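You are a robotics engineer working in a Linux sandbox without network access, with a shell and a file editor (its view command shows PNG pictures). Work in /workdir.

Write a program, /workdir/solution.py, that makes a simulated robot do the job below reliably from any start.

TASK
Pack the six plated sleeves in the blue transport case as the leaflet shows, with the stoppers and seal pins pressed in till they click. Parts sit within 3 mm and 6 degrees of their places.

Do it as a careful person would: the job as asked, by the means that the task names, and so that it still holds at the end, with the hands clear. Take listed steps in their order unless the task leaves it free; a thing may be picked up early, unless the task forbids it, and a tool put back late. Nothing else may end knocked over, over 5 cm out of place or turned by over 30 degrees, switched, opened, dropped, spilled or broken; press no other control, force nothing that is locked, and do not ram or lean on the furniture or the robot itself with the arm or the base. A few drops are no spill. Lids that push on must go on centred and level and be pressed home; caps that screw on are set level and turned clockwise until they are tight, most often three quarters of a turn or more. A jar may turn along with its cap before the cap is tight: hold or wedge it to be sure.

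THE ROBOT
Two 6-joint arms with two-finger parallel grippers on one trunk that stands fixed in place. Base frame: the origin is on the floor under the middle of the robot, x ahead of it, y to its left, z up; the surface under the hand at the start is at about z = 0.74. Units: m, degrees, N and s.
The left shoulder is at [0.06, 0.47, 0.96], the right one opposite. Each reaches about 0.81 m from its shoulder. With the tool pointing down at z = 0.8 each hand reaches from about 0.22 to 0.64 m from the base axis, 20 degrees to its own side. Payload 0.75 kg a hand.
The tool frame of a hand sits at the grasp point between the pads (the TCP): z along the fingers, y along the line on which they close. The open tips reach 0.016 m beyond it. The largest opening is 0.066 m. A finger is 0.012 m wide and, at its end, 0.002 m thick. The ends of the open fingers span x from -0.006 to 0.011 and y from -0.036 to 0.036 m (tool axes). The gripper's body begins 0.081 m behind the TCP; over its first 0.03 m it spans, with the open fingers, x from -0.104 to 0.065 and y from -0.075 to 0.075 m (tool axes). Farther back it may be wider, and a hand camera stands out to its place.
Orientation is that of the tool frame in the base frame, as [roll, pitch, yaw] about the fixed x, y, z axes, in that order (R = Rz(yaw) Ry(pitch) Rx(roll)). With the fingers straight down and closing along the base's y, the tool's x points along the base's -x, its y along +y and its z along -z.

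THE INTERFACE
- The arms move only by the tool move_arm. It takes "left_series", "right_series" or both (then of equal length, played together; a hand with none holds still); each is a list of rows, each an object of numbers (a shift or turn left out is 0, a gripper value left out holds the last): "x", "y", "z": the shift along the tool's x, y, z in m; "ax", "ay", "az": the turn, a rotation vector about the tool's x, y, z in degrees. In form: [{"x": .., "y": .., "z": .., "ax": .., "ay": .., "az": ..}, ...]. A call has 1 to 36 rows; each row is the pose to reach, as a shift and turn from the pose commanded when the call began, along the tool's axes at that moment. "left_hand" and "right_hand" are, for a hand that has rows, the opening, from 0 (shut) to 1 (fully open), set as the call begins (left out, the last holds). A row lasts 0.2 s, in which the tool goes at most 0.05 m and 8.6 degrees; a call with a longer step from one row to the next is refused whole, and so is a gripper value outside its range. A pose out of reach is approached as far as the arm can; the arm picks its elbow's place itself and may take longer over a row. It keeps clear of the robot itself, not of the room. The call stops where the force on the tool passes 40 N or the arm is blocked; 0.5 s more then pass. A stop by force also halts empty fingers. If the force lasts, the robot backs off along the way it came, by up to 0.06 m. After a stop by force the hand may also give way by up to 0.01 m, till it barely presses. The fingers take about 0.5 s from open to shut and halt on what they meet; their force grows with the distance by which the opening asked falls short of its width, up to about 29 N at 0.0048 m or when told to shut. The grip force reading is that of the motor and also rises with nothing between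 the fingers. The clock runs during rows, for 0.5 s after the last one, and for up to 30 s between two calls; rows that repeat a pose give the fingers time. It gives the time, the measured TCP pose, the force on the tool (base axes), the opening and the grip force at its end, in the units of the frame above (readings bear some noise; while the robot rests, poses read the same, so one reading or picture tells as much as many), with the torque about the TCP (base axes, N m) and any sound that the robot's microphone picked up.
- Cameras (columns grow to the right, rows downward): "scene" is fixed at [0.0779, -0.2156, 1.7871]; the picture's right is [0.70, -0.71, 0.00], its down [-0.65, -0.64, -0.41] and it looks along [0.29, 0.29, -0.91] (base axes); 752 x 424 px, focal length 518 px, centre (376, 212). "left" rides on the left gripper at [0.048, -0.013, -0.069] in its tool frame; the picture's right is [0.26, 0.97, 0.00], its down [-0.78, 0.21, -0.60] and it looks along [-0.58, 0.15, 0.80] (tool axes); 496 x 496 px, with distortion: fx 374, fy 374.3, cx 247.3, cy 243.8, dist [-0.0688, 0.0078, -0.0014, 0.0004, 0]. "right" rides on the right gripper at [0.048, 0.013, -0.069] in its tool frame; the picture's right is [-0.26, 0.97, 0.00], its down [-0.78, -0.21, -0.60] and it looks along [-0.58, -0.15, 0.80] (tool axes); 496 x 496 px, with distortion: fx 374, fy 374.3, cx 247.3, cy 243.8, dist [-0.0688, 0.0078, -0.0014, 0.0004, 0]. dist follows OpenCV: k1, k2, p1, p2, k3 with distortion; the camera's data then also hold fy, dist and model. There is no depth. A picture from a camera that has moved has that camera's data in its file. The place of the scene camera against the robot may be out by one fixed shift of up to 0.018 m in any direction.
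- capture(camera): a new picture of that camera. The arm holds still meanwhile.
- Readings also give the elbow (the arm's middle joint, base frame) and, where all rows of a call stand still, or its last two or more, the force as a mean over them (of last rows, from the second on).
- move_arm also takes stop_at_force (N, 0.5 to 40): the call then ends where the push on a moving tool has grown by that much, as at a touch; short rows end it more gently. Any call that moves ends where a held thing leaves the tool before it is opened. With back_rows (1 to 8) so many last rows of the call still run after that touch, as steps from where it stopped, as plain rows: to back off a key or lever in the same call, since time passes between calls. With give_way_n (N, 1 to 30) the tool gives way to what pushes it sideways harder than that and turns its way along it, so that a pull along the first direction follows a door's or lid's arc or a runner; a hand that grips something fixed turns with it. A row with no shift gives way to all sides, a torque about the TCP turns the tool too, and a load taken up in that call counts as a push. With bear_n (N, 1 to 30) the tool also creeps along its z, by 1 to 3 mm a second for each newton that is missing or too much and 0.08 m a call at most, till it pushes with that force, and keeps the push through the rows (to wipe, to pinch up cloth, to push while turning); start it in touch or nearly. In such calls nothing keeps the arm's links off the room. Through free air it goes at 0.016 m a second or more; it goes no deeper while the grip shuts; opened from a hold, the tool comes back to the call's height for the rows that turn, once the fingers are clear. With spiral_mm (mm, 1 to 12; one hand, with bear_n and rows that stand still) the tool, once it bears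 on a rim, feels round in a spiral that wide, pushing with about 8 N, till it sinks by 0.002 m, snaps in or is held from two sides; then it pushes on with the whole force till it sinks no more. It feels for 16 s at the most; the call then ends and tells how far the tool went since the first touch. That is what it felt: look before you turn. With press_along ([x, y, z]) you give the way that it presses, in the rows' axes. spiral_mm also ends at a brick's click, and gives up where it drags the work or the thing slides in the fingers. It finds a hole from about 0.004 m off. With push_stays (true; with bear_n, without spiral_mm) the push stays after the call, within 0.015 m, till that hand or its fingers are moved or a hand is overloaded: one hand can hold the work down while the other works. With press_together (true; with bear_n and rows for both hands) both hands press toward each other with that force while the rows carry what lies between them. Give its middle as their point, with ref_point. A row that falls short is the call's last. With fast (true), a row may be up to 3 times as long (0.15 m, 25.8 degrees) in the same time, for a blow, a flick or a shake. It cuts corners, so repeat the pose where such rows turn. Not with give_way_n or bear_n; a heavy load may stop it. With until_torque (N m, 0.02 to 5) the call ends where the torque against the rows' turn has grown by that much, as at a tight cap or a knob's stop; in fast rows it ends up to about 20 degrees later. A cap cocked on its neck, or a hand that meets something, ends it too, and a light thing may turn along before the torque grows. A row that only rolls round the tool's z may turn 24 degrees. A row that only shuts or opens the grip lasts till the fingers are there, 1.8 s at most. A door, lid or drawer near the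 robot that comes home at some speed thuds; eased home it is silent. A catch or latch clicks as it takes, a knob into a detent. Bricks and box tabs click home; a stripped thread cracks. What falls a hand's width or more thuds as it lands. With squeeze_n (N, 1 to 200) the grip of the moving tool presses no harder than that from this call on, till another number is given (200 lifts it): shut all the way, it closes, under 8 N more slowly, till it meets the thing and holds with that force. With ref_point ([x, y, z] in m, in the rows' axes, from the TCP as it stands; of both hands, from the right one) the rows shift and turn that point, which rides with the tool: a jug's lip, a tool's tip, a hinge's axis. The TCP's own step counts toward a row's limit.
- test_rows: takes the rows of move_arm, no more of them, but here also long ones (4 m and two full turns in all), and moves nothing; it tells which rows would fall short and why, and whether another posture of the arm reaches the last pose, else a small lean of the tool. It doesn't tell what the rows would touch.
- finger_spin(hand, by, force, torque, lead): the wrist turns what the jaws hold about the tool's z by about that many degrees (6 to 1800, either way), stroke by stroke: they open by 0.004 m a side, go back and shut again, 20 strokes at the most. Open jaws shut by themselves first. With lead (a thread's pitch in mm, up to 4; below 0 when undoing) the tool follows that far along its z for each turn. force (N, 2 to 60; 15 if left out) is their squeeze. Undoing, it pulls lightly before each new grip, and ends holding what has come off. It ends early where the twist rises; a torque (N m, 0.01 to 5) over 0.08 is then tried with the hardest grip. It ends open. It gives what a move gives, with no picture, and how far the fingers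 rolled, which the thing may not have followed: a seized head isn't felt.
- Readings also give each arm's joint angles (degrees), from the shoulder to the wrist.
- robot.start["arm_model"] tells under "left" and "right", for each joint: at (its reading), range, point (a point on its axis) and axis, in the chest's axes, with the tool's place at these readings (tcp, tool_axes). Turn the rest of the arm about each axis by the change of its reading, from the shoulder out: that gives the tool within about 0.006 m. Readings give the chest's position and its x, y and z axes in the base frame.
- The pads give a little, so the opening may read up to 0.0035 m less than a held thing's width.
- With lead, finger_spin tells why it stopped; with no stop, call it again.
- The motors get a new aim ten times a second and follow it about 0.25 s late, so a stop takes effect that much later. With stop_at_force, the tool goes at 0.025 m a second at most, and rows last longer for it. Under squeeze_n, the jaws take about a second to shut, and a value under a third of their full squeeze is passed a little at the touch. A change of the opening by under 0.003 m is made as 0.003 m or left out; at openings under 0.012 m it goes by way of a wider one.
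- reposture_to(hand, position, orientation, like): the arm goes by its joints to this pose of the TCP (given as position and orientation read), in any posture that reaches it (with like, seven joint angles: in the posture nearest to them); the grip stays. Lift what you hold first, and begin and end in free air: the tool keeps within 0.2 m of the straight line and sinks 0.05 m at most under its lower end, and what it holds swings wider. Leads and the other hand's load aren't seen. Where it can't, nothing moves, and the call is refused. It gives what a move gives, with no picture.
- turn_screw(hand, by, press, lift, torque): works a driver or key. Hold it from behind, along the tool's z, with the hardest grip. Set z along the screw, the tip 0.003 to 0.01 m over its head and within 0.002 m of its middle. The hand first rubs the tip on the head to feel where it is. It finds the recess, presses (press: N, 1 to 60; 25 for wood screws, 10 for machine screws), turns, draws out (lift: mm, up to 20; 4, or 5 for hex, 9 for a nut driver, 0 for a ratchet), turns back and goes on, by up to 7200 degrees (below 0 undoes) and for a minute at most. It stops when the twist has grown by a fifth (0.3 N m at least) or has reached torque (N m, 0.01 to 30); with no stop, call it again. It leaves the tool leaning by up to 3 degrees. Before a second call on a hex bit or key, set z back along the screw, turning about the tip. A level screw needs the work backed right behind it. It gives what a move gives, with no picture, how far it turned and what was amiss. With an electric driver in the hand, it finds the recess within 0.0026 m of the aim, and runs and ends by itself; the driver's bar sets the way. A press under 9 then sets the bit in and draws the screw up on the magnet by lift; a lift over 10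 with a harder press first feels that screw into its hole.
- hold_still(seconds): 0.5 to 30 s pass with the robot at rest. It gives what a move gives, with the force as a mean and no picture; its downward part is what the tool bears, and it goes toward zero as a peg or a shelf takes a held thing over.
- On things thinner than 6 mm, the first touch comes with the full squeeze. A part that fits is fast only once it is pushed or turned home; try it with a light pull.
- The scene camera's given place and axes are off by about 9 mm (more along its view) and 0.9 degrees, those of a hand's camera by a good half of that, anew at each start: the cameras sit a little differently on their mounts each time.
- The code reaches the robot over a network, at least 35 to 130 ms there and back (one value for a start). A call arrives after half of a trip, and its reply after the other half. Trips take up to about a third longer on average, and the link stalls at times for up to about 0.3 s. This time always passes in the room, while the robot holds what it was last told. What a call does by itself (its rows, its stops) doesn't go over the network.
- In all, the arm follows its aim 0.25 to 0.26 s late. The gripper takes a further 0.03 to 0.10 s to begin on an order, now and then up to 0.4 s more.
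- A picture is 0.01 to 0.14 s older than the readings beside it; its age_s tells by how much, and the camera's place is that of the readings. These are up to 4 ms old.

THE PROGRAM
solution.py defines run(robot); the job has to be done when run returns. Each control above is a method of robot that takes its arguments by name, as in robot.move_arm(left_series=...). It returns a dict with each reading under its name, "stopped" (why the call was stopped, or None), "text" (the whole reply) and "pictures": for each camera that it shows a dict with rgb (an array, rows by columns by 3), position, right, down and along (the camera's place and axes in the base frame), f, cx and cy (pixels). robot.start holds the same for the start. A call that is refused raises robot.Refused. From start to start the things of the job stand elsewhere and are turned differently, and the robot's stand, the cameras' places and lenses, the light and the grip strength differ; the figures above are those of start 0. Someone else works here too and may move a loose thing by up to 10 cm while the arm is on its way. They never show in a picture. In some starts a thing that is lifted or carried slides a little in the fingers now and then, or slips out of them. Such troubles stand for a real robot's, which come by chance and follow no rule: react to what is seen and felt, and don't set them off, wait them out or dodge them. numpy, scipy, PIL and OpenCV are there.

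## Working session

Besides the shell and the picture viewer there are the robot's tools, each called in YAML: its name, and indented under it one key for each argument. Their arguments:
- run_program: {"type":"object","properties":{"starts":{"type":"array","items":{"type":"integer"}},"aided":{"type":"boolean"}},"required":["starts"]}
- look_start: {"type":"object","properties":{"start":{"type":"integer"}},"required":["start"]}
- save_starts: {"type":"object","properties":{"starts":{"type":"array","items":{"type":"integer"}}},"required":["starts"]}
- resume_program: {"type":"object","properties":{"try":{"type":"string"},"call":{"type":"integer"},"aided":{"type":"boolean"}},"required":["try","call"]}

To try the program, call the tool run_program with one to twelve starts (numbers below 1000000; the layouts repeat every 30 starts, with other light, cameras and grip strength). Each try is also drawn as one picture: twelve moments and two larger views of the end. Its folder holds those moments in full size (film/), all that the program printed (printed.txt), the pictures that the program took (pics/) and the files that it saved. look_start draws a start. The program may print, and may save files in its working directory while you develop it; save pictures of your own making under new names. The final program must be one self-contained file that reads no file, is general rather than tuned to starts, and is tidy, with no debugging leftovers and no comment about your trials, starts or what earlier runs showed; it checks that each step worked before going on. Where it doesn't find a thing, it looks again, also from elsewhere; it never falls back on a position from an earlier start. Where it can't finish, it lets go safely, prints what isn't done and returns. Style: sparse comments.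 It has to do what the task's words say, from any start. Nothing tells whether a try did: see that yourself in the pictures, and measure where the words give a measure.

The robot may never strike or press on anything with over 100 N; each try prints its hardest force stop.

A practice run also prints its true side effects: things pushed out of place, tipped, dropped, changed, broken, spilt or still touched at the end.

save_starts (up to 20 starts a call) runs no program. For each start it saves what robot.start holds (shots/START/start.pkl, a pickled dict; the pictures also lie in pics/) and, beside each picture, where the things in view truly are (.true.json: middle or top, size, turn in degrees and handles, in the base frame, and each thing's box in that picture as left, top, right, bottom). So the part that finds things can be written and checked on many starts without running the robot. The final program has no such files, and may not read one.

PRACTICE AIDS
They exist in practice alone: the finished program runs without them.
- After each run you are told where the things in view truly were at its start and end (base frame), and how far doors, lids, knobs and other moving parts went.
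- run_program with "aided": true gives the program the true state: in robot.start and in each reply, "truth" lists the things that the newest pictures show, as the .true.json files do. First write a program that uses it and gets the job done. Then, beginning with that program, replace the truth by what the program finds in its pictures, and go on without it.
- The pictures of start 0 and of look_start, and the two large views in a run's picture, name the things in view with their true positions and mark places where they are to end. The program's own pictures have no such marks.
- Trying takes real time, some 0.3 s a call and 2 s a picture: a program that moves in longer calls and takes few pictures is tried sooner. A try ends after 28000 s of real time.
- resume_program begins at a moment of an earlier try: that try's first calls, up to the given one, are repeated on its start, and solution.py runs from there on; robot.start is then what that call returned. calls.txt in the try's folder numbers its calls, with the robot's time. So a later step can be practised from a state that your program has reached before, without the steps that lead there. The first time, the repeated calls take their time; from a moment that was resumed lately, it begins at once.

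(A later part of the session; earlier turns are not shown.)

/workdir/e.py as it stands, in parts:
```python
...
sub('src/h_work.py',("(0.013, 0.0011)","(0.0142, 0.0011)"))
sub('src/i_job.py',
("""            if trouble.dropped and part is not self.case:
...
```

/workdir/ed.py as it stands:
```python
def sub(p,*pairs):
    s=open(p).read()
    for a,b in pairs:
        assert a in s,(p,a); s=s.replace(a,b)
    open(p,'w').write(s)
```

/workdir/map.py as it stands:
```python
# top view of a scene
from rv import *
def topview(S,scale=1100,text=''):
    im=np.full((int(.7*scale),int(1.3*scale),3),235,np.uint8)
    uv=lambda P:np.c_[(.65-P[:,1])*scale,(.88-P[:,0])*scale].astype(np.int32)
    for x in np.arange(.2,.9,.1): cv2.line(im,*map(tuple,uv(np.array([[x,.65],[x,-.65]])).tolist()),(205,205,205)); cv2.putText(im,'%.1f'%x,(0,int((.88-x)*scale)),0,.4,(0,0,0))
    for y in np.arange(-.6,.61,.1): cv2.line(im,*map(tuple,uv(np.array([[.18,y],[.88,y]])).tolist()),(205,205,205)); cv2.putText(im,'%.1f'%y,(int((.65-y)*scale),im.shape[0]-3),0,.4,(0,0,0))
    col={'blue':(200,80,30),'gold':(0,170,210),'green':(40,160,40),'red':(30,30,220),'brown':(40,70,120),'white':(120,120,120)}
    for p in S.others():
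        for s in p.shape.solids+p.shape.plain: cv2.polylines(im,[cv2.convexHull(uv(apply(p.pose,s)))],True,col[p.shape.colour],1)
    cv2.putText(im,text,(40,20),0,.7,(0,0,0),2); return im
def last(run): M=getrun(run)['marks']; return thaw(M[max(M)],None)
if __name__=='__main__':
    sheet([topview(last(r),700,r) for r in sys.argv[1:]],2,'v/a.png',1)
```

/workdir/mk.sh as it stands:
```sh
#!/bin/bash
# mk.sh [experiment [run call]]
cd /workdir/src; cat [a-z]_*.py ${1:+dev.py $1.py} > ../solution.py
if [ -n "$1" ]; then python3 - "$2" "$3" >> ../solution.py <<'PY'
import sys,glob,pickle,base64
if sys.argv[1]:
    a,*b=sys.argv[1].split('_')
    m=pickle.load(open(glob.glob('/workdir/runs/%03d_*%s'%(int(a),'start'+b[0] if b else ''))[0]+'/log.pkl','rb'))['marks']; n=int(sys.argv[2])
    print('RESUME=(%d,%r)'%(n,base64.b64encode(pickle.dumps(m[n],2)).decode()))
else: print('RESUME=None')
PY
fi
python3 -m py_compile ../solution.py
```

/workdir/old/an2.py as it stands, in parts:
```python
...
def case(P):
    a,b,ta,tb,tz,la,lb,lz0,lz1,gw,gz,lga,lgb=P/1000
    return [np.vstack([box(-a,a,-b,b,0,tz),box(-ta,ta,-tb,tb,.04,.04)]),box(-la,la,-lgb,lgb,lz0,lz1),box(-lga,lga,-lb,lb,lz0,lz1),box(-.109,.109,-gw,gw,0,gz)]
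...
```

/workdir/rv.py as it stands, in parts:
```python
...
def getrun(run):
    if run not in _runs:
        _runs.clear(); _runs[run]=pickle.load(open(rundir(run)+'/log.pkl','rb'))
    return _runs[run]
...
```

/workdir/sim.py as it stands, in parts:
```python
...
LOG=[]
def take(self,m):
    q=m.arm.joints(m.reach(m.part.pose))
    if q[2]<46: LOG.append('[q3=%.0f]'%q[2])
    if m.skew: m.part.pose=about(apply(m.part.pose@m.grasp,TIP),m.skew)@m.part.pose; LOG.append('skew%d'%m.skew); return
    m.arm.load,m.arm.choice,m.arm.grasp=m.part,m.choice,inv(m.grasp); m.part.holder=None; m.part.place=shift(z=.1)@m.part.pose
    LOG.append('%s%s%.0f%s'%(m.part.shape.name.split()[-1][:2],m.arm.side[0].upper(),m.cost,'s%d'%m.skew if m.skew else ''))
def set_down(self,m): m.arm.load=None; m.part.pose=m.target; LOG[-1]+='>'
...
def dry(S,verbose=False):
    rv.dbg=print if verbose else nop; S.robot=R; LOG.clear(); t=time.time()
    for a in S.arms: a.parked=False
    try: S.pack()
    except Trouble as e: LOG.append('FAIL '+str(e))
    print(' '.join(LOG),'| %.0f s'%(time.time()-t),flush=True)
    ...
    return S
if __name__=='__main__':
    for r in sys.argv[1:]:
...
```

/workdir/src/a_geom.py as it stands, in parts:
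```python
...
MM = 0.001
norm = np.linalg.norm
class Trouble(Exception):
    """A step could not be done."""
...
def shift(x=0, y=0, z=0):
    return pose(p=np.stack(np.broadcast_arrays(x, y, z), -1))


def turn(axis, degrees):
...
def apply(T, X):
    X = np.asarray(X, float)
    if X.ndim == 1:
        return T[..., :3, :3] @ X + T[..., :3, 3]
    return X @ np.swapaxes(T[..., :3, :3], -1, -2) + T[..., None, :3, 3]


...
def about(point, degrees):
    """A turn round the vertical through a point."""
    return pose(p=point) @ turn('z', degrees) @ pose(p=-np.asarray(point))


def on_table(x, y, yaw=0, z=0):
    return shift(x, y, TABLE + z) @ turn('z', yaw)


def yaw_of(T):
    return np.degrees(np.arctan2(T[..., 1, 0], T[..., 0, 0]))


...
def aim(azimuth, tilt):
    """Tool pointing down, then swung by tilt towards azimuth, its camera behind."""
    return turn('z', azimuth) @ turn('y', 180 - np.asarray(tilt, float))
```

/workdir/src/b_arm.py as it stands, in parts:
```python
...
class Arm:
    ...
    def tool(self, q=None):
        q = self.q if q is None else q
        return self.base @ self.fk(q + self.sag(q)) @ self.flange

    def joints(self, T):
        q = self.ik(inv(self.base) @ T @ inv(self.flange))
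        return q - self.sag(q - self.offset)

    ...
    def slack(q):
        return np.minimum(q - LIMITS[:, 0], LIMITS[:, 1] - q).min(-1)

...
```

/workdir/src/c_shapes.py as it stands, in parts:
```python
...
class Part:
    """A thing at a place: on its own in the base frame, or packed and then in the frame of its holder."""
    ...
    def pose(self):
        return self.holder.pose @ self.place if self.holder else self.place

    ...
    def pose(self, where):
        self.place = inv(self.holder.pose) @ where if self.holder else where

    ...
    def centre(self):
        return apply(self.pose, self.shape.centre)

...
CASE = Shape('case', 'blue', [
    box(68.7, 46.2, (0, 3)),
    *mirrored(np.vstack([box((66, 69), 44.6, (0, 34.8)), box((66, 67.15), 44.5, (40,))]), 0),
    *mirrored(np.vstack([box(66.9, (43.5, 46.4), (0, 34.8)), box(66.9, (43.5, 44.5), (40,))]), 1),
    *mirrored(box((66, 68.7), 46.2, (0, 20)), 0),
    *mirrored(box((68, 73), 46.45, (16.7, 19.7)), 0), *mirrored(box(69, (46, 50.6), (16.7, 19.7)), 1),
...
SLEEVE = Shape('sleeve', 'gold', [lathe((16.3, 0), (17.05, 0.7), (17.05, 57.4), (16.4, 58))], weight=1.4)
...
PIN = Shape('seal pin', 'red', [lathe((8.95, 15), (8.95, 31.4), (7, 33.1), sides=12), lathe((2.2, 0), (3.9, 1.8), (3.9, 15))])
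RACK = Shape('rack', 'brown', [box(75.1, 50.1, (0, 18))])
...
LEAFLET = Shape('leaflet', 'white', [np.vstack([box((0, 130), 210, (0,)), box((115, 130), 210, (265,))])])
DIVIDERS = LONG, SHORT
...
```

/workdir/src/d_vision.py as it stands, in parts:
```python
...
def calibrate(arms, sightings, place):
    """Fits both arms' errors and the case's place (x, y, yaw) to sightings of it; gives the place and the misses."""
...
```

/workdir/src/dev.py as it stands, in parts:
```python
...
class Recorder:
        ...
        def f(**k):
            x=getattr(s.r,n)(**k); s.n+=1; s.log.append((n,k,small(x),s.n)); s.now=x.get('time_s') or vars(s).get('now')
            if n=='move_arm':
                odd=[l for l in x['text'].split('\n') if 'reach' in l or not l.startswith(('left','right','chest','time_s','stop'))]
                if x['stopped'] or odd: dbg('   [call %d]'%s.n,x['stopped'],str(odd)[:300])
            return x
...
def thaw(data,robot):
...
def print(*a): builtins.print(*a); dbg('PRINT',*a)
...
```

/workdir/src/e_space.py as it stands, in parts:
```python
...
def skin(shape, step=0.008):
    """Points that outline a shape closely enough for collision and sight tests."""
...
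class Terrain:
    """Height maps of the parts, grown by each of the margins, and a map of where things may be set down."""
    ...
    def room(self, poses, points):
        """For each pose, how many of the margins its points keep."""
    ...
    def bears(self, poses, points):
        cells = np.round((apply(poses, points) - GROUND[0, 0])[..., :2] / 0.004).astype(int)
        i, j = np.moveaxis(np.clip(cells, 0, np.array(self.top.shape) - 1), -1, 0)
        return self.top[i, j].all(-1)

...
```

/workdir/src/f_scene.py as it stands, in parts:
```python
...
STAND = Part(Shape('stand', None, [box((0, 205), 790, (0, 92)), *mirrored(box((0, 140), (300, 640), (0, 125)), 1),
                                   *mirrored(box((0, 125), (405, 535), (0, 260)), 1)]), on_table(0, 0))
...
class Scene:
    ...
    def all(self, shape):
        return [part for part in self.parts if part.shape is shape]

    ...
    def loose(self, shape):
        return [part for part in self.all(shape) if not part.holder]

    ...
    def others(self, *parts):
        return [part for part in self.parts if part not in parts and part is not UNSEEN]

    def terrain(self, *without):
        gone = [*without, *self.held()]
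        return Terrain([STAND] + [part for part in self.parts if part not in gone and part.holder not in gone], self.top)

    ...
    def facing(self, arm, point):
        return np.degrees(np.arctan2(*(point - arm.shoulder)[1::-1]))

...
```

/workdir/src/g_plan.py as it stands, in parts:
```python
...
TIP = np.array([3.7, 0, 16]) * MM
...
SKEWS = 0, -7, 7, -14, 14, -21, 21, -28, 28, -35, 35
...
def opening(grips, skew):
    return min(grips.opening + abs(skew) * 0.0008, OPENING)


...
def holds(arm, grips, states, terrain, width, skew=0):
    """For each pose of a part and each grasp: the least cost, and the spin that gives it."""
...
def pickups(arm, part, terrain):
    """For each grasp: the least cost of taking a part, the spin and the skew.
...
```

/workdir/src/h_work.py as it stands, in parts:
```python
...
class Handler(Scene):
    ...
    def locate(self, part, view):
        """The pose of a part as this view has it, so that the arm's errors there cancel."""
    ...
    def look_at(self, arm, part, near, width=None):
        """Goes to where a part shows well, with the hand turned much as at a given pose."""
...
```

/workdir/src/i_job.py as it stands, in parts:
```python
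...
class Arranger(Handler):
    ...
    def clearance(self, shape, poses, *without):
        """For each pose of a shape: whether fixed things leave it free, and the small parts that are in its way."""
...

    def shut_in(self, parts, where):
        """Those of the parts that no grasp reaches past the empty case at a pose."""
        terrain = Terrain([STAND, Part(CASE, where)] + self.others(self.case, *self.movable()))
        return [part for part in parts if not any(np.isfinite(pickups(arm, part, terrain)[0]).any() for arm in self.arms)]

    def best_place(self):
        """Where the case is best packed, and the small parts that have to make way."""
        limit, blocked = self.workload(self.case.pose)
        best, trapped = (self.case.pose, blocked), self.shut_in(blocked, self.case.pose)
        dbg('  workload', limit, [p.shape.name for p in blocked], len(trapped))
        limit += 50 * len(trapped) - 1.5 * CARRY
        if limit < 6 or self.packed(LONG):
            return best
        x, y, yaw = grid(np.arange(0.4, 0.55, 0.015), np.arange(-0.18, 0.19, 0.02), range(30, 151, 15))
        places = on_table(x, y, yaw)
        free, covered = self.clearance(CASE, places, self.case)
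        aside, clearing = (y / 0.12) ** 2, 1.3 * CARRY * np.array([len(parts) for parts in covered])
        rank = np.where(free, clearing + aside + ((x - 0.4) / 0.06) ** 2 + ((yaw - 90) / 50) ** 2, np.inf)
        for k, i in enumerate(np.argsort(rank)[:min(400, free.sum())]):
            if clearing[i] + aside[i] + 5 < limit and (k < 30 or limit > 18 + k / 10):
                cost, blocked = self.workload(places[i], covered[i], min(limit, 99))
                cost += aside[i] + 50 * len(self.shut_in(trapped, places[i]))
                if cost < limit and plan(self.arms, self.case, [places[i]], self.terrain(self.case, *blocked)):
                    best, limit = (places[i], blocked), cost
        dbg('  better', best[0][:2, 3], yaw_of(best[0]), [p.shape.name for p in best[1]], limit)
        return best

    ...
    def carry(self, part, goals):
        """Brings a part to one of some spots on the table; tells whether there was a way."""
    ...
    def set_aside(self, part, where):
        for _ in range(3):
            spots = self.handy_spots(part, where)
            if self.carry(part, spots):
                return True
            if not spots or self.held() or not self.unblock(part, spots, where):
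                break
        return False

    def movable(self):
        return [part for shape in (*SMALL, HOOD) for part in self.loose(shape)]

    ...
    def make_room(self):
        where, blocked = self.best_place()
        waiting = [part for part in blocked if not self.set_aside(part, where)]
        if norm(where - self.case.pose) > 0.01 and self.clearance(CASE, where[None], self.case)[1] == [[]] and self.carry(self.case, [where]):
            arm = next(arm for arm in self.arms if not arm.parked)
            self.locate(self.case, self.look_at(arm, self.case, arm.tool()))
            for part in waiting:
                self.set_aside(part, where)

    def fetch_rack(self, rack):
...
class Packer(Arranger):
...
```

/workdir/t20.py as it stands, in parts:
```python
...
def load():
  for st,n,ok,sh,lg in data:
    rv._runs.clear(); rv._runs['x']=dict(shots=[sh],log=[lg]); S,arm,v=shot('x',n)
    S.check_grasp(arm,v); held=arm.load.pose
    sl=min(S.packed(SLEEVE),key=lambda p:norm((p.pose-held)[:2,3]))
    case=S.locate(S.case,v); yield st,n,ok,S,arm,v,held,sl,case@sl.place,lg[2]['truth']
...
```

View /workdir/runs/036_start72/film.png

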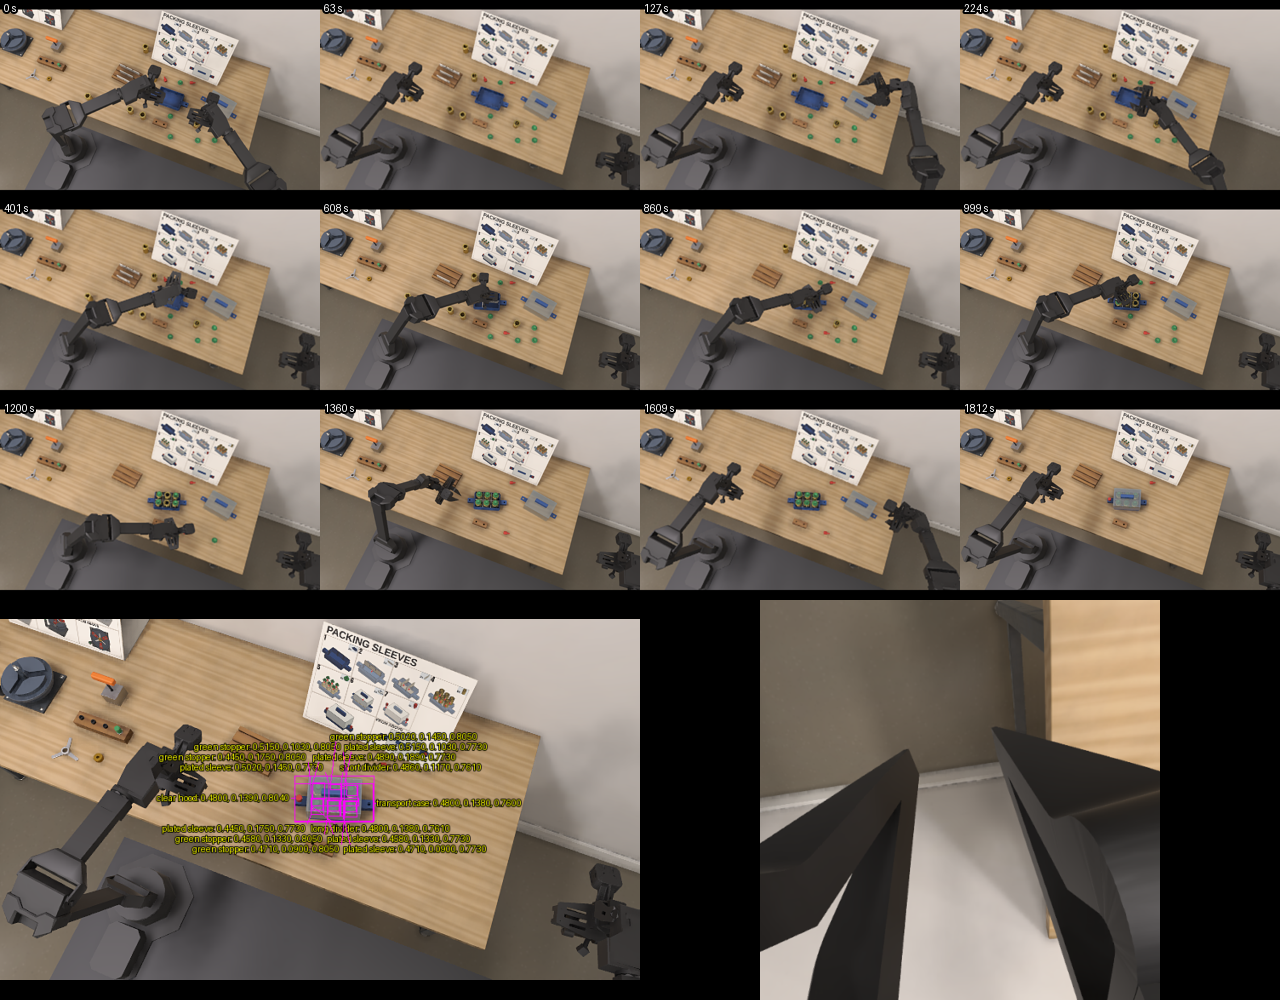

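```bash
cd /workdir && ls runs | grep -E 'start(12|42)$'; cat > t47.py <<'EOF'
from rv import *
import rv
M=getrun('36_72')['marks']; S=thaw(M[959],None); p=S.loose(PIN)[0]
print(p.centre,p.pose[:3,2],[a.shoulder for a in S.arms],[(q.shape.name,q.centre,yaw_of(q.pose)) for q in S.others() if not q.holder])
for name,T in (('all',S.terrain(p)),('nocase',S.terrain(p,S.case)),('noleaf',S.terrain(p,*S.all(LEAFLET))),('none',Terrain([STAND]))):
  for a in S.arms:
    out=[]
    for sk in SKEWS+(-42,42,-49,49):
        c,_=holds(a,p.grips,[p.pose],T,opening(p.grips,sk),sk)
        if np.isfinite(c).any(): out.append('%d:%.1f(t%d)'%(sk,c.min(),range(-140,141,5)[c.argmin()]))
    print(name,a.side,out)
for a in S.arms:
    best=[]
    for az in range(-90,91,10):
      for t in range(0,64,3):
        T=shift(*p.centre)@aim(az,t)@shift(*-TIP); q=a.joints(T)
        best.append((a.slack(q).round(1),az,t,q.round(0)))
    print(a.side,S.facing(a,p.centre),sorted(best,key=lambda b:-b[0])[:2],sorted({b[1] for b in best if b[0]>2}))
EOF
python3 t47.py; for d in runs/*start12; do grep -hE "^case|workload|better|carry seal|squared|seal pin$" $d/out.txt | cut -c1-900 | head -12; done
```

```text
023_start12
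024_start12
[0.64 0.04 0.75] [-0.39  0.92  0.  ] [array([0.06, 0.47, 0.96]), array([ 0.06, -0.47,  0.96])] [('case', array([0.48, 0.14, 0.76]), np.float64(106.57644197678381)), ('leaflet', array([0.76, 0.11, 0.87]), np.float64(-5.0)), ('rack', array([0.55, 0.41, 0.75]), np.float64(81.98036859701696)), ('pin block', array([0.35, 0.13, 0.75]), np.float64(89.18038034366333)), ('seal pin', array([0.64, 0.04, 0.75]), np.float64(98.04461024015482))]
all left []
all right []
nocase left ['14:3.9(t-40)', '21:3.6(t-45)', '28:3.4(t-45)', '35:3.4(t-45)', '42:3.7(t-45)', '49:3.9(t-40)']
nocase right []
noleaf left []
noleaf right []
none left ['14:3.9(t-40)', '21:3.6(t-45)', '28:3.4(t-45)', '35:3.4(t-45)', '42:3.7(t-45)', '49:3.9(t-40)']
none right []
left -36.75563628579418 [(np.float64(4.3), -40, 51, array([-35.,  66.,  53., -18.,  12.,  19.])), (np.float64(4.0), -30, 51, array([-37.,  66.,  52.,  30.,  14., -36.]))] [-50, -40, -30, -20]
right 40.988581670758876 [(np.float64(-6.9), 40, 63, array([ 44.,  77.,  38., -37.,   0.,  34.])), (np.float64(-7.4), 40, 60, array([ 44.,  77.,  35., -14.,   6.,  11.]))] []
case(501 127 760 y89)  leaflet(761 118 872 y-5)  hood(552 -146 784 y78)  rack(553 409 750 y82)  pin block(351 129 750 y89)  sleeve(350 553 769 y-7)  sleeve(354 230 769 y2)  sleeve(359 305 769 y-5)  sleeve(588 251 769 y4)  sleeve(748 366 769 y3)  sleeve(409 -58 768 y-4)  stopper(408 89 753 y-2)  stopper(617 102 753 y-0)  stopper(301 52 753 y-2)  stopper(332 -92 753 y-2)  stopper(364 -176 753 y-0)  stopper(428 -157 753 y2)  seal pin(609 193 749 y126)  seal pin(642 35 749 y66)  long divider(588 404 766 y-98)  short divider(553 409 766 y-98)  short divider(518 414 766 y-98)
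  workload 17.541707899675778 ['seal pin', 'seal pin']
  better [0.5  0.13] 89.22569246492972 ['seal pin', 'seal pin'] 12.291707899675778
  workload 11.805679411318243 ['seal pin']
  workload 15.366342283968002 ['stopper', 'seal pin']
  workload 10.198841515520261 ['seal pin']
  workload 8.195550826913147 ['seal pin']
== call 778 t 1329.0 real 1401 seal pin
  workload 7.309369070382271 ['seal pin']
== call 778 t 1329.0 real 1402 seal pin
== call 792 t 1354.1 real 1422 seal pin
== call 812 t 1386.2 real 1476 seal pin
case(500 128 760 y89)  leaflet(757 106 872 y-5)  hood(551 -145 784 y78)  rack(551 409 749 y82)  pin block(350 129 750 y89)  sleeve(408 -57 769 y15)  sleeve(586 251 769 y9)  sleeve(352 230 769 y10)  sleeve(348 552 769 y-8)  sleeve(745 366 769 y3)  sleeve(358 305 769 y-14)  stopper(407 90 753 y-3)  stopper(427 -156 753 y-2)  stopper(362 -175 753 y1)  stopper(331 -91 753 y1)  stopper(300 53 753 y4)  stopper(615 103 753 y0)  seal pin(608 193 749 y157)  seal pin(640 36 749 y110)  long divider(586 404 766 y-98)  short divider(517 414 766 y-98)  short divider(551 409 766 y-98)
  workload 17.475844281274874 ['seal pin', 'seal pin'] 1
  better [0.46 0.14] 119.99999999999999 ['seal pin'] 14.524851054884051
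   carry seal pin [0.64 0.04 0.75] left cost 16.6 skew 14 to [ 0.38 -0.02] 11
   carry seal pin [0.64 0.04 0.77] left cost 7.4 skew 0 to [ 0.38 -0.02] 11
  workload 12.499705424691175 ['seal pin'] 0
   carry seal pin [0.61 0.19 0.75] left cost 7.8 skew 0 to [0.4 0. ] 12
   carry seal pin [0.61 0.19 0.78] left cost 4.7 skew 0 to [0.4 0. ] 12
  workload 7.173748960245876 [] 0
  workload 6.833347137597766 [] 0
  workload 5.236218345918535 [] 0
== call 813 t 1427.7 real 1158 seal pin
```

```bash
cd /workdir && F='settle|TRUE|lower|bring|measure'; grep -vE "$F" runs/036_start72/out.txt | sed -n '16,26p' | cut -c1-200; grep -E 'workload' runs/036_start72/out.txt | head; cat >> t47.py <<'EOF'
print('----')
S=thaw(M[sorted(M)[1]],None); p=max(S.loose(PIN),key=lambda p:p.centre[0]); print(S.case.pose[:2,3]*1e3,yaw_of(S.case.pose))
for where in (S.case.pose,on_table(.475,.14,105),on_table(.46,.14,105),on_table(.46,.14,120),on_table(.475,.16,105)):
    T=Terrain([STAND, Part(CASE, where)] + S.others(S.case, *S.movable()))
    print(where[:2,3],[pickups(a,p,T)[0].min() for a in S.arms])
print([(q.shape.name,q.centre) for q in S.movable() if norm(q.centre-p.centre)<.2])
rv.dbg=print; print(S.best_place())
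EOF
python3 t47.py | sed -n '/----/,$p'; echo; grep -vE "$F" runs/036_start70/out.txt | sed -n '4,40p' | cut -c1-700
```

```text
   gripped 0.0024 [-0.4 -0.4 -0.1 -0.  -0.1 -0.3] q [-38.17  44.26  75.41  -6.67  58.24  53.64]
   in hand 159 case [(47, 47), (47, 47), (46, 46)] [-0.   0.1 -0.1 -0.2  0.   0. ] w 0.0024
   carry case [0.5  0.13 0.79] left cost 3.6 skew 0 to [0.48 0.14] 0
   in hand 161 case [(47, 47), (46, 46), (46, 46)] [-0.   0.  -0.  -0.1 -0.1 -0.1] w 0.0024
   off [-0.6 -0.4  3.7  0.1  0.4  0.3]
== call 169 t 495.8 real 503 long divider
   left [0.59 0.4  0.77] goal 0 cost 4.3 skew 0 grasp [11. -0. 24.] tilt 5
   gripped 0.0017 [-0.5 -0.4 -0.6  0.1 -0.3 -0.1] q [ -9.02  48.18  66.85   4.21  67.42 -94.59]
   in hand 182 long divider [(130, 138), (125, 141), (122, 140)] [ 0.1 -0.1  0.2  0.5 -0.2 -0.1] w 0.0017
== call 182 t 516.3 real 523 long divider
   left [0.59 0.4  0.79] goal 0 cost 3.6 skew 0 grasp [11. -0. 24.] tilt 5
  workload 17.517158171082876 ['seal pin', 'seal pin'] 1
  workload 11.275759930025796 ['seal pin'] 1
  workload 10.31310036995216 ['seal pin'] 1
  workload 9.900520407897739 ['seal pin'] 1
  workload 8.360833395713842 ['seal pin'] 1
  workload 8.038410470502914 ['seal pin'] 1
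  workload 8.163516683141957 ['seal pin'] 1
  workload 8.163516683141957 ['seal pin'] 1
  workload 8.163516683141957 ['seal pin'] 1
  workload 8.163516683141957 ['seal pin'] 1
----
[475.76 139.08] 105.25840990040606
[0.48 0.14] [np.float64(inf), np.float64(inf)]
[0.47 0.14] [np.float64(9.37189124330351), np.float64(inf)]
[0.46 0.14] [np.float64(8.781039792696577), np.float64(inf)]
[0.46 0.14] [np.float64(8.781039792696577), np.float64(inf)]
[0.47 0.16] [np.float64(8.781039792696577), np.float64(inf)]
[('stopper', array([0.62, 0.1 , 0.75])), ('seal pin', array([0.64, 0.04, 0.75]))]
  workload 12.09447430990092 ['seal pin'] 1
  better [0.48 0.14] 105.00000000000001 ['seal pin'] 13.417374747808855
(array([[-0.26, -0.97,  0.  ,  0.48],
       [ 0.97, -0.26,  0.  ,  0.14],
       [ 0.  ,  0.  ,  1.  ,  0.74],
       [ 0.  ,  0.  ,  0.  ,  1.  ]]), [<rv.Part object at 0x7f1bc5b63350>])

case(560 81 760 y90)  leaflet(825 130 872 y-2)  hood(678 -125 784 y90)  rack(661 307 749 y84)  pin block(404 79 750 y90)  sleeve(405 -28 768 y8)  sleeve(468 168 769 y5)  sleeve(484 296 769 y6)  sleeve(546 520 769 y-4)  sleeve(533 356 769 y2)  sleeve(348 147 769 y-5)  stopper(472 -116 753 y2)  stopper(419 -86 753 y3)  stopper(382 -152 753 y-3)  stopper(488 -242 753 y4)  stopper(566 -134 753 y0)  stopper(390 -324 753 y-4)  seal pin(404 187 749 y147)  seal pin(554 -65 749 y117)  long divider(697 304 765 y-96)  short divider(626 311 765 y-96)  short divider(662 308 765 y-96)
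== call 122 t 371.9 real 362 long divider
  rack effort inf
  better rack 0.036 180 18 5.368242829321186 0
   gripped 0.002 [ 0.4 -0.8 -0.3  0.2  0.1 -0.1] q [ -8.1   59.77  45.37 -17.88  75.8   92.78]
   dividers [[(32, 64), (38, 95)], [(69, 75), (118, 189), (38, 95)]]
   sought rack [0.63 0.31 0.75] -> [(array([0.62, 0.31, 0.75]), np.float64(0.048191435673543295))]
  workload 24.364665466949422 ['seal pin'] 0
  better [0.56 0.08] 90.07922533132607 ['seal pin'] 19.114665466949422
  unblock seal pin ['hood']
== call 147 t 476.6 real 457 long divider
   left [0.66 0.31 0.77] goal 0 cost 8.6 skew 0 grasp [-34.   0.  24.] tilt 30
   gripped 0.002 [ 0.1  0.4  1.7 -0.3 -0.4 -0.3] q [ -1.02  59.31  51.11 -35.09  66.52  90.3 ]
   in hand 163 long divider [(119, 121), (119, 120), (119, 120)] [ 0.4 -0.  -0.1  0.3  0.1 -0. ] w 0.002
== call 163 t 509.0 real 485 long divider
   left [0.66 0.32 0.79] goal 0 cost 6.1 skew 0 grasp [-34.   0.  24.] tilt 30
   in hand 165 long divider [(119, 120), (119, 120), (120, 120)] [ 0.1  0.  -0.1 -0.   0.2 -0.1] w 0.002
   off [-0.5  0.7 -0.4  0.6  0.1  0.6]
== call 178 t 531.1 real 505 long divider
TROUBLE 178 the long divider does not slide in
== call 179 t 534.3 real 508 long divider
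   left [0.56 0.08 0.81] goal 0 cost 6.4 skew 0 grasp [-34.   0.  24.] tilt 30
   in hand 181 long divider [(117, 118), (119, 120), (120, 120)] [ 0.1  0.  -0.  -0.1 -0.9 -0.2] w 0.002
   off [ 0.6  0.1  0.1  0.8 -0.9  0.3]
   SEAT [  -1.4   -0.1    3.8   -0.6    0.3 -179.7]
== call 207 t 568.2 real 547 short divider
  rack effort 1.261639685297828
  workload 19.357909116672676 ['seal pin'] 0
  unblock seal pin ['hood']
== call 207 t 568.2 real 549 short divider
   left [0.59 0.3  0.76] goal 1 cost 5.3 skew 0 grasp [-14.   0.  24.] tilt 25
   gripped 0.002 [ 0.2 -0.9 -0.3  0.5  0.  -0.3] q [ -6.76  45.92  75.85 -32.55  54.7   89.04]
   in hand 222 short divider [(103, 103), (103, 103), (104, 105)] [ 0.1  0.  -0.1  0.2  0.5 -0. ] w 0.002
== call 222 t 590.8 real 566 short divider
   left [0.59 0.3  0.8 ] goal 1 cost 4.6 skew 0 grasp [-14.   0.  24.] tilt 25
   in hand 224 short divider [(49, 49), (51, 51), (49, 49)] [ 0.2  0.  -0.1  0.1  0.1 -0. ] w 0.002
   off [-0.1  0.5 -0.2 -0.2  0.5  0.1]
```

```bash
cd /workdir && python3 - <<'EOF'
from ed import sub
sub('src/i_job.py',
('''    def shut_in(self, parts, where):
        """Those of the parts that no grasp reaches past the empty case at a pose."""
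        terrain = Terrain([STAND, Part(CASE, where)] + self.others(self.case, *self.movable()))
''','''    def shut_in(self, parts, where, play=0):
        """Those of the parts that no grasp reaches past the empty case, which stands at a pose give or take some play."""
        cases = [Part(CASE, where @ shift(x, y)) for x in {-play, play} for y in {-play, play} if parts]
        terrain = Terrain([STAND] + cases + self.others(self.case, *self.movable()))
'''),
('self.shut_in(trapped, places[i])','self.shut_in(trapped, places[i], 0.007)'),
('''        where, blocked = self.best_place()
        waiting = [part for part in blocked if not self.set_aside(part, where)]
        if norm(where - self.case.pose) > 0.01 and self.clearance(CASE, where[None], self.case)[1] == [[]] and self.carry(self.case, [where]):
            arm = next(arm for arm in self.arms if not arm.parked)
            self.locate(self.case, self.look_at(arm, self.case, arm.tool()))
            for part in waiting:
                self.set_aside(part, where)
''','''        for _ in range(3):
            where, blocked = self.best_place()
            waiting = [part for part in blocked if not self.set_aside(part, where)]
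            if norm(where - self.case.pose) < 0.01 or any(self.clearance(CASE, where[None], self.case)[1]) or not self.carry(self.case, [where]):
                return
            arm = next(arm for arm in self.arms if not arm.parked)
            self.locate(self.case, self.look_at(arm, self.case, arm.tool()))
            if all([self.set_aside(part, where) for part in waiting]):
                return
'''))
EOF
cat > collect.py <<'EOF'
# first surveyed state of every full run -> firsts.pkl
import glob,pickle,os,re
F=pickle.load(open('firsts.pkl','rb')) if os.path.exists('firsts.pkl') else {}
TOPS=pickle.load(open('tops.pkl','rb'))
for d in sorted(glob.glob('runs/0[2-9]*')):
    r,s=re.findall(r'\d+',d); key='%d_%s'%(int(r),s)
    if key in F or int(r)<23 or not os.path.exists(d+'/log.pkl') or 'case(' not in open(d+'/out.txt').read(3000): continue
    M=pickle.load(open(d+'/log.pkl','rb'))['marks']
    if M: F[key]=M[min(M)]
pickle.dump(F,open('firsts.pkl','wb'))
by={}
for k,v in F.items(): by.setdefault(int(k.split('_')[1])%30,[]).append(k+('' if k in TOPS or any(a[1]=='top' for a,b in v[0][1]) else '!'))
print(sorted(by.items()))
EOF
python3 collect.py
```

```text
[(0, ['27_0']), (1, ['27_1']), (2, ['23_2', '25_2', '32_32']), (3, ['25_3']), (4, ['23_4']), (5, ['23_5', '32_35']), (6, ['24_6']), (7, ['23_7', '25_7', '32_37', '33_37']), (8, ['27_8', '36_68']), (9, ['23_9!', '24_9', '36_69']), (10, ['24_10', '25_10', '32_40', '36_70']), (11, ['23_11', '36_71']), (12, ['23_12!', '24_12', '36_72']), (13, ['27_13', '32_43', '33_43', '36_73']), (14, ['27_14', '36_74']), (15, ['27_15', '36_75']), (16, ['24_16', '25_16', '32_46', '33_46']), (17, ['27_17']), (18, ['27_18', '28_18']), (19, ['28_19', '33_49']), (20, ['28_20']), (21, ['28_21']), (22, ['28_22']), (23, ['28_23', '33_53']),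 (24, ['28_24']), (25, ['28_25']), (26, ['24_26']), (27, ['25_27', '33_57']), (28, ['24_28', '25_28', '33_58']), (29, ['25_29'])]
```

```bash
cd /workdir && python3 - <<'EOF'
import glob,re
for d in sorted(glob.glob('runs/02[3-8]*')+glob.glob('runs/036*')):
    try: L=open(d+'/out.txt').read().split('\n')
    except: continue
    for i,l in enumerate(L):
        if 'TROUBLE' in l and ('lost sight' in l or 'slipped' in l):
            n=[m for m in L[i+1:i+12] if 'sought' in m or 'found' in m][:1]
            if n:
                nums=[[float(x) for x in a.split()] for a in re.findall(r'\[([-\d\. ]+)\]',n[0].replace(',',' '))]
                if len(nums)>1:
                    p=nums[0]; q=nums[-1]
                    print(d[5:],l[8:50],p,q,'%.0f mm'%(1e3*((p[0]-q[0])**2+(p[1]-q[1])**2)**.5))
EOF
```

```text
024_start10 172 lost sight of the seal pin [0.55, -0.06, 0.75] [0.55, -0.07, 0.75] 10 mm
024_start10 194 lost sight of the seal pin [0.55, -0.07, 0.75] [0.55, -0.07, 0.75] 0 mm
024_start10 218 lost sight of the seal pin [0.55, -0.07, 0.75] [0.55, -0.07, 0.75] 0 mm
024_start10 242 lost sight of the seal pin [0.55, -0.07, 0.75] [0.55, -0.07, 0.75] 0 mm
024_start28 245 lost sight of the case [0.44, 0.18, 0.76] [0.34, 0.28, 0.76] 141 mm
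024_start6 485 lost sight of the sleeve [0.34, 0.14, 0.77] [0.34, 0.14, 0.77] 0 mm
024_start6 500 lost sight of the sleeve [0.34, 0.14, 0.77] [0.34, 0.14, 0.77] 0 mm
025_start16 147 lost sight of the case [0.62, 0.07, 0.76] [0.63, 0.17, 0.76] 100 mm
025_start28 1059 lost sight of the case [0.45, 0.18, 0.76] [0.45, 0.18, 0.76] 0 mm
025_start28 1093 lost sight of the case [0.45, 0.18, 0.76] [0.45, 0.18, 0.76] 0 mm
025_start29 449 the sleeve slipped from the hand [0.37, -0.03, 0.84] [0.37, -0.03, 0.77] 0 mm
027_start17 351 the sleeve slipped from the hand [0.47, 0.33, 0.8] [0.31, 0.37, 0.77] 165 mm
027_start17 362 lost sight of the sleeve [0.39, 0.3, 0.77] [0.31, 0.37, 0.77] 106 mm
027_start17 370 lost sight of the sleeve [0.39, 0.3, 0.77] [0.31, 0.37, 0.77] 106 mm
027_start17 378 lost sight of the sleeve [0.31, 0.37, 0.77] [0.31, 0.37, 0.77] 0 mm
027_start17 418 lost sight of the sleeve [0.31, 0.37, 0.77] [0.31, 0.37, 0.77] 0 mm
028_start19 675 lost sight of the case [0.47, 0.02, 0.76] [0.47, 0.02, 0.76] 0 mm
028_start20 871 lost sight of the seal pin [0.48, -0.13, 0.75] [0.53, -0.17, 0.75] 64 mm
028_start23 479 lost sight of the sleeve [0.34, 0.41, 0.77] [0.42, 0.41, 0.77] 80 mm
028_start24 855 lost sight of the case [0.45, 0.08, 0.76] [0.45, 0.08, 0.76] 0 mm
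028_start24 865 lost sight of the case [0.45, 0.08, 0.76] [0.45, 0.08, 0.76] 0 mm
028_start24 876 lost sight of the case [0.45, 0.08, 0.76] [0.45, 0.08, 0.76] 0 mm
028_start24 887 lost sight of the case [0.45, 0.08, 0.76] [0.45, 0.08, 0.76] 0 mm
028_start24 898 lost sight of the case [0.45, 0.08, 0.76] [0.45, 0.08, 0.76] 0 mm
028_start24 909 lost sight of the case [0.45, 0.08, 0.76] [0.45, 0.08, 0.76] 0 mm
028_start24 920 lost sight of the case [0.45, 0.08, 0.76] [0.45, 0.08, 0.76] 0 mm
028_start24 931 lost sight of the case [0.45, 0.08, 0.76] [0.45, 0.08, 0.76] 0 mm
028_start24 942 lost sight of the case [0.45, 0.08, 0.76] [0.45, 0.08, 0.76] 0 mm
028_start24 953 lost sight of the case [0.45, 0.08, 0.76] [0.45, 0.08, 0.76] 0 mm
028_start24 964 lost sight of the case [0.45, 0.08, 0.76] [0.45, 0.08, 0.76] 0 mm
036_start72 839 the hood slipped from the hand [0.55, -0.14, 0.81] [0.55, -0.15, 0.78] 10 mm
036_start73 777 the hood slipped from the hand [0.52, -0.2, 0.86] [0.52, -0.2, 0.78] 0 mm
036_start74 395 the sleeve slipped from the hand [0.29, 0.23, 0.8] [0.29, 0.23, 0.77] 0 mm
```

```bash
cd /workdir && cat > fuzz.py <<'EOF'
# fuzz.py mode seed0 seed1 : plan-level runs with noise (mode n), someone-moves (m) or lying sleeves (s)
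import sim,rv,sys,time
from sim import *
F=pickle.load(open('firsts.pkl','rb')); BY={}
for k,v in F.items():
    if k in TOPS or any(a[1]=='top' for a,b in v[0][1]): BY.setdefault(int(k.split('_')[1])%30,[]).append(k)
CAL=[a.calibration for k in F for a in thaw(F[k],None).arms]
def jolt(p,mm,deg): p.pose=shift(*rng.normal(size=2)*mm*MM)@about(p.centre,rng.normal()*deg)@p.pose
def displace(S,p,rests,lo,hi,room):
    T=S.terrain(p)
    for _ in range(200):
        d=apply(turn('z',rng.uniform(0,360)),[rng.uniform(lo,hi),0,0])
        if rests: r=rests[rng.integers(len(rests))]; w=on_table(*(p.centre+d-apply(r,p.shape.centre))[:2])@r
        else: w=shift(*d)@p.pose
        c=apply(w,p.shape.centre)
        if T.room((shift(z=.002)@w)[None],skin(p.shape))[0]>=room and T.bears(w[None],skin(p.shape,.03))[0] and (rests or min(norm(c-a.shoulder) for a in S.arms)<.76):
            p.pose=w; LOG.append('<%s %s>'%(p.shape.name,(c*1e3).round()[:2])); return True
def take2(S,m):
    p=m.part
    if 'm' in MODE and p.shape not in DIVIDERS and S.events<2 and rng.random()<.07 and displace(S,p,None,.05,.1,3): S.events+=1; raise Trouble('moved')
    if 's' in MODE and p.shape is SLEEVE and S.events<2 and rng.random()<.3 and displace(S,p,SLEEVE.falls,0,.12,1): S.events+=1; p.makeshift=None; raise Trouble('fell')
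    if p.makeshift: LOG.append('END')
    take(S,m)
def set2(S,m): set_down(S,m); m.part.makeshift=None; jolt(m.part,1.2,1.2)
def put_down(S):
    for a in S.arms:
        if a.load: LOG.append('PUTDOWN'); p=a.load; a.load=None; p.makeshift=None; p.pose=shift(z=-.1)@p.pose
Packer.take,Packer.set_down,Packer.put_down=take2,set2,put_down
def state(seed):
    global rng
    rng=np.random.default_rng(seed); k=rng.choice(BY[seed%30]); S=thaw(F[k],None); S.events=0
    if k in TOPS: S.top=TOPS[k]
    for a in S.arms: a.calibrate(CAL[rng.integers(len(CAL))])
    g=shift(*rng.normal(size=2)*.002)
    for p in S.parts:
        p.pose=g@p.pose
        if p.shape not in (RACK,*DIVIDERS): jolt(p,1,1.5)
    return k,S
if __name__=='__main__':
    MODE=sys.argv[1]
    for seed in range(*map(int,sys.argv[2:5])) if sys.argv[3]!='-v' else [int(sys.argv[2])]:
        k,S=state(seed); print(MODE,seed,k,end=': '); dry(S,'-v' in sys.argv)
EOF
export OMP_NUM_THREADS=1 OPENBLAS_NUM_THREADS=1; (timeout 560 python3 fuzz.py n 0 120 2 > f0.txt 2>&1 &  timeout 560 python3 fuzz.py n 1 120 2 > f1.txt 2>&1; wait); cat f0.txt f1.txt | wc -l; grep -hE 'FAIL|Error' f0.txt f1.txt | cut -c1-400; head -3 f0.txt
```

```text
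64
n 0 27_0: [q3=46] skew-35 [q3=46] piL10> diL7 diL5 diL6 slL4 slL4 slL4 slL5 slL5 slL6 stL4 stR4 stL5 stL5 stL5 stR6 hoR7 piR7 piL22> piR16> piL10 | 16 s
n 2 32_32: caL4> diL5 diL4 diL4 slL4 slL4 slL4 slL4 slL4 slL6 stL4 stR5 stL6 stR6 stR9 stL9 hoR8 piL16> piR7 piL16> piL10 | 23 s
n 4 23_4: skew21 piR8> caR5> diL6 diL5 diL6 slL4 slL4 slL4 slL5 slL6 slL7 stL4 stR4 stR5 stR5 stR6 stR6 hoR5 piR6 piR18> piL12> piL7 | 15 s
```

```bash
cd /workdir && export OMP_NUM_THREADS=1 OPENBLAS_NUM_THREADS=1; (timeout 1500 python3 fuzz.py m 200 400 > f0.txt 2>&1 &  timeout 1500 python3 fuzz.py s 400 600 > f1.txt 2>&1; wait); wc -l f0.txt f1.txt; grep -hE 'FAIL|Error' f0.txt f1.txt | cut -c1-400
```

```text
Still running in the background as job /tmp/bash_jobs.1000/17e90b27ac80 (pid 11430).
```

```bash
cd /workdir && cat /tmp/bash_jobs.1000/17e90b27ac80/stdout; grep -c END f1.txt
```

```text
   74 f0.txt
   38 f1.txt
  112 total
4
```

```bash
cd /workdir && grep -ohE '[0-9]+ s$' f1.txt | sort -n | tail -4 | tr '\n' ' '; grep END f1.txt | cut -c1-330; ./mk.sh e10 && echo built
```

```text
53 s 54 s 56 s 108 s s 403 33_43: caL6> diL4 diL4 diL5 slL4 <sleeve [286.  10.]> <sleeve [343. 169.]> slL4 slR4 slL5 slL14> slL4 END slL4> slL11> slL4 stR5 stL5 stR6 stR6 stR6 stR7 hoR8 piL7 [q3=41] piL23> piR12> piR6 | 44 s
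s 409 28_19: caR4> diL9 diL5 diL5 slL4 slL4 slL4 <sleeve [653. 134.]> slL5 slL6 END slL8> <sleeve [393. 185.]> slL14> slR7 stR4 stR4 stL4 stR5 stR5 [q3=40] stL10 hoR5 piL12> piL7 piL16> piR10 | 28 s
s 433 32_43: caL6> diL4 diL4 diL5 slL4 slL4 <sleeve [320. 211.]> <sleeve [348.   3.]> slL4 slL5 slL11> slL4 END slR6> slR12> slL4 stR5 stL5 stR6 stR6 stR6 stR8 hoR8 piL7 piL22> piR13> piR6 | 46 s
s 436 33_46: stR4> caL7> diL8 diL6 diL8 slL4 slR4 slL5 slL5 slL6 <sleeve [436. 326.]> skew-35 piL5> slL19> slL12> <sleeve [369.  82.]> END slL4> slL13> slR5 stR4 stR4 stL4 stL5 stR5 stL6 skew-28 hoR7 piL6 piL15> piR10 | 47 s
built
```

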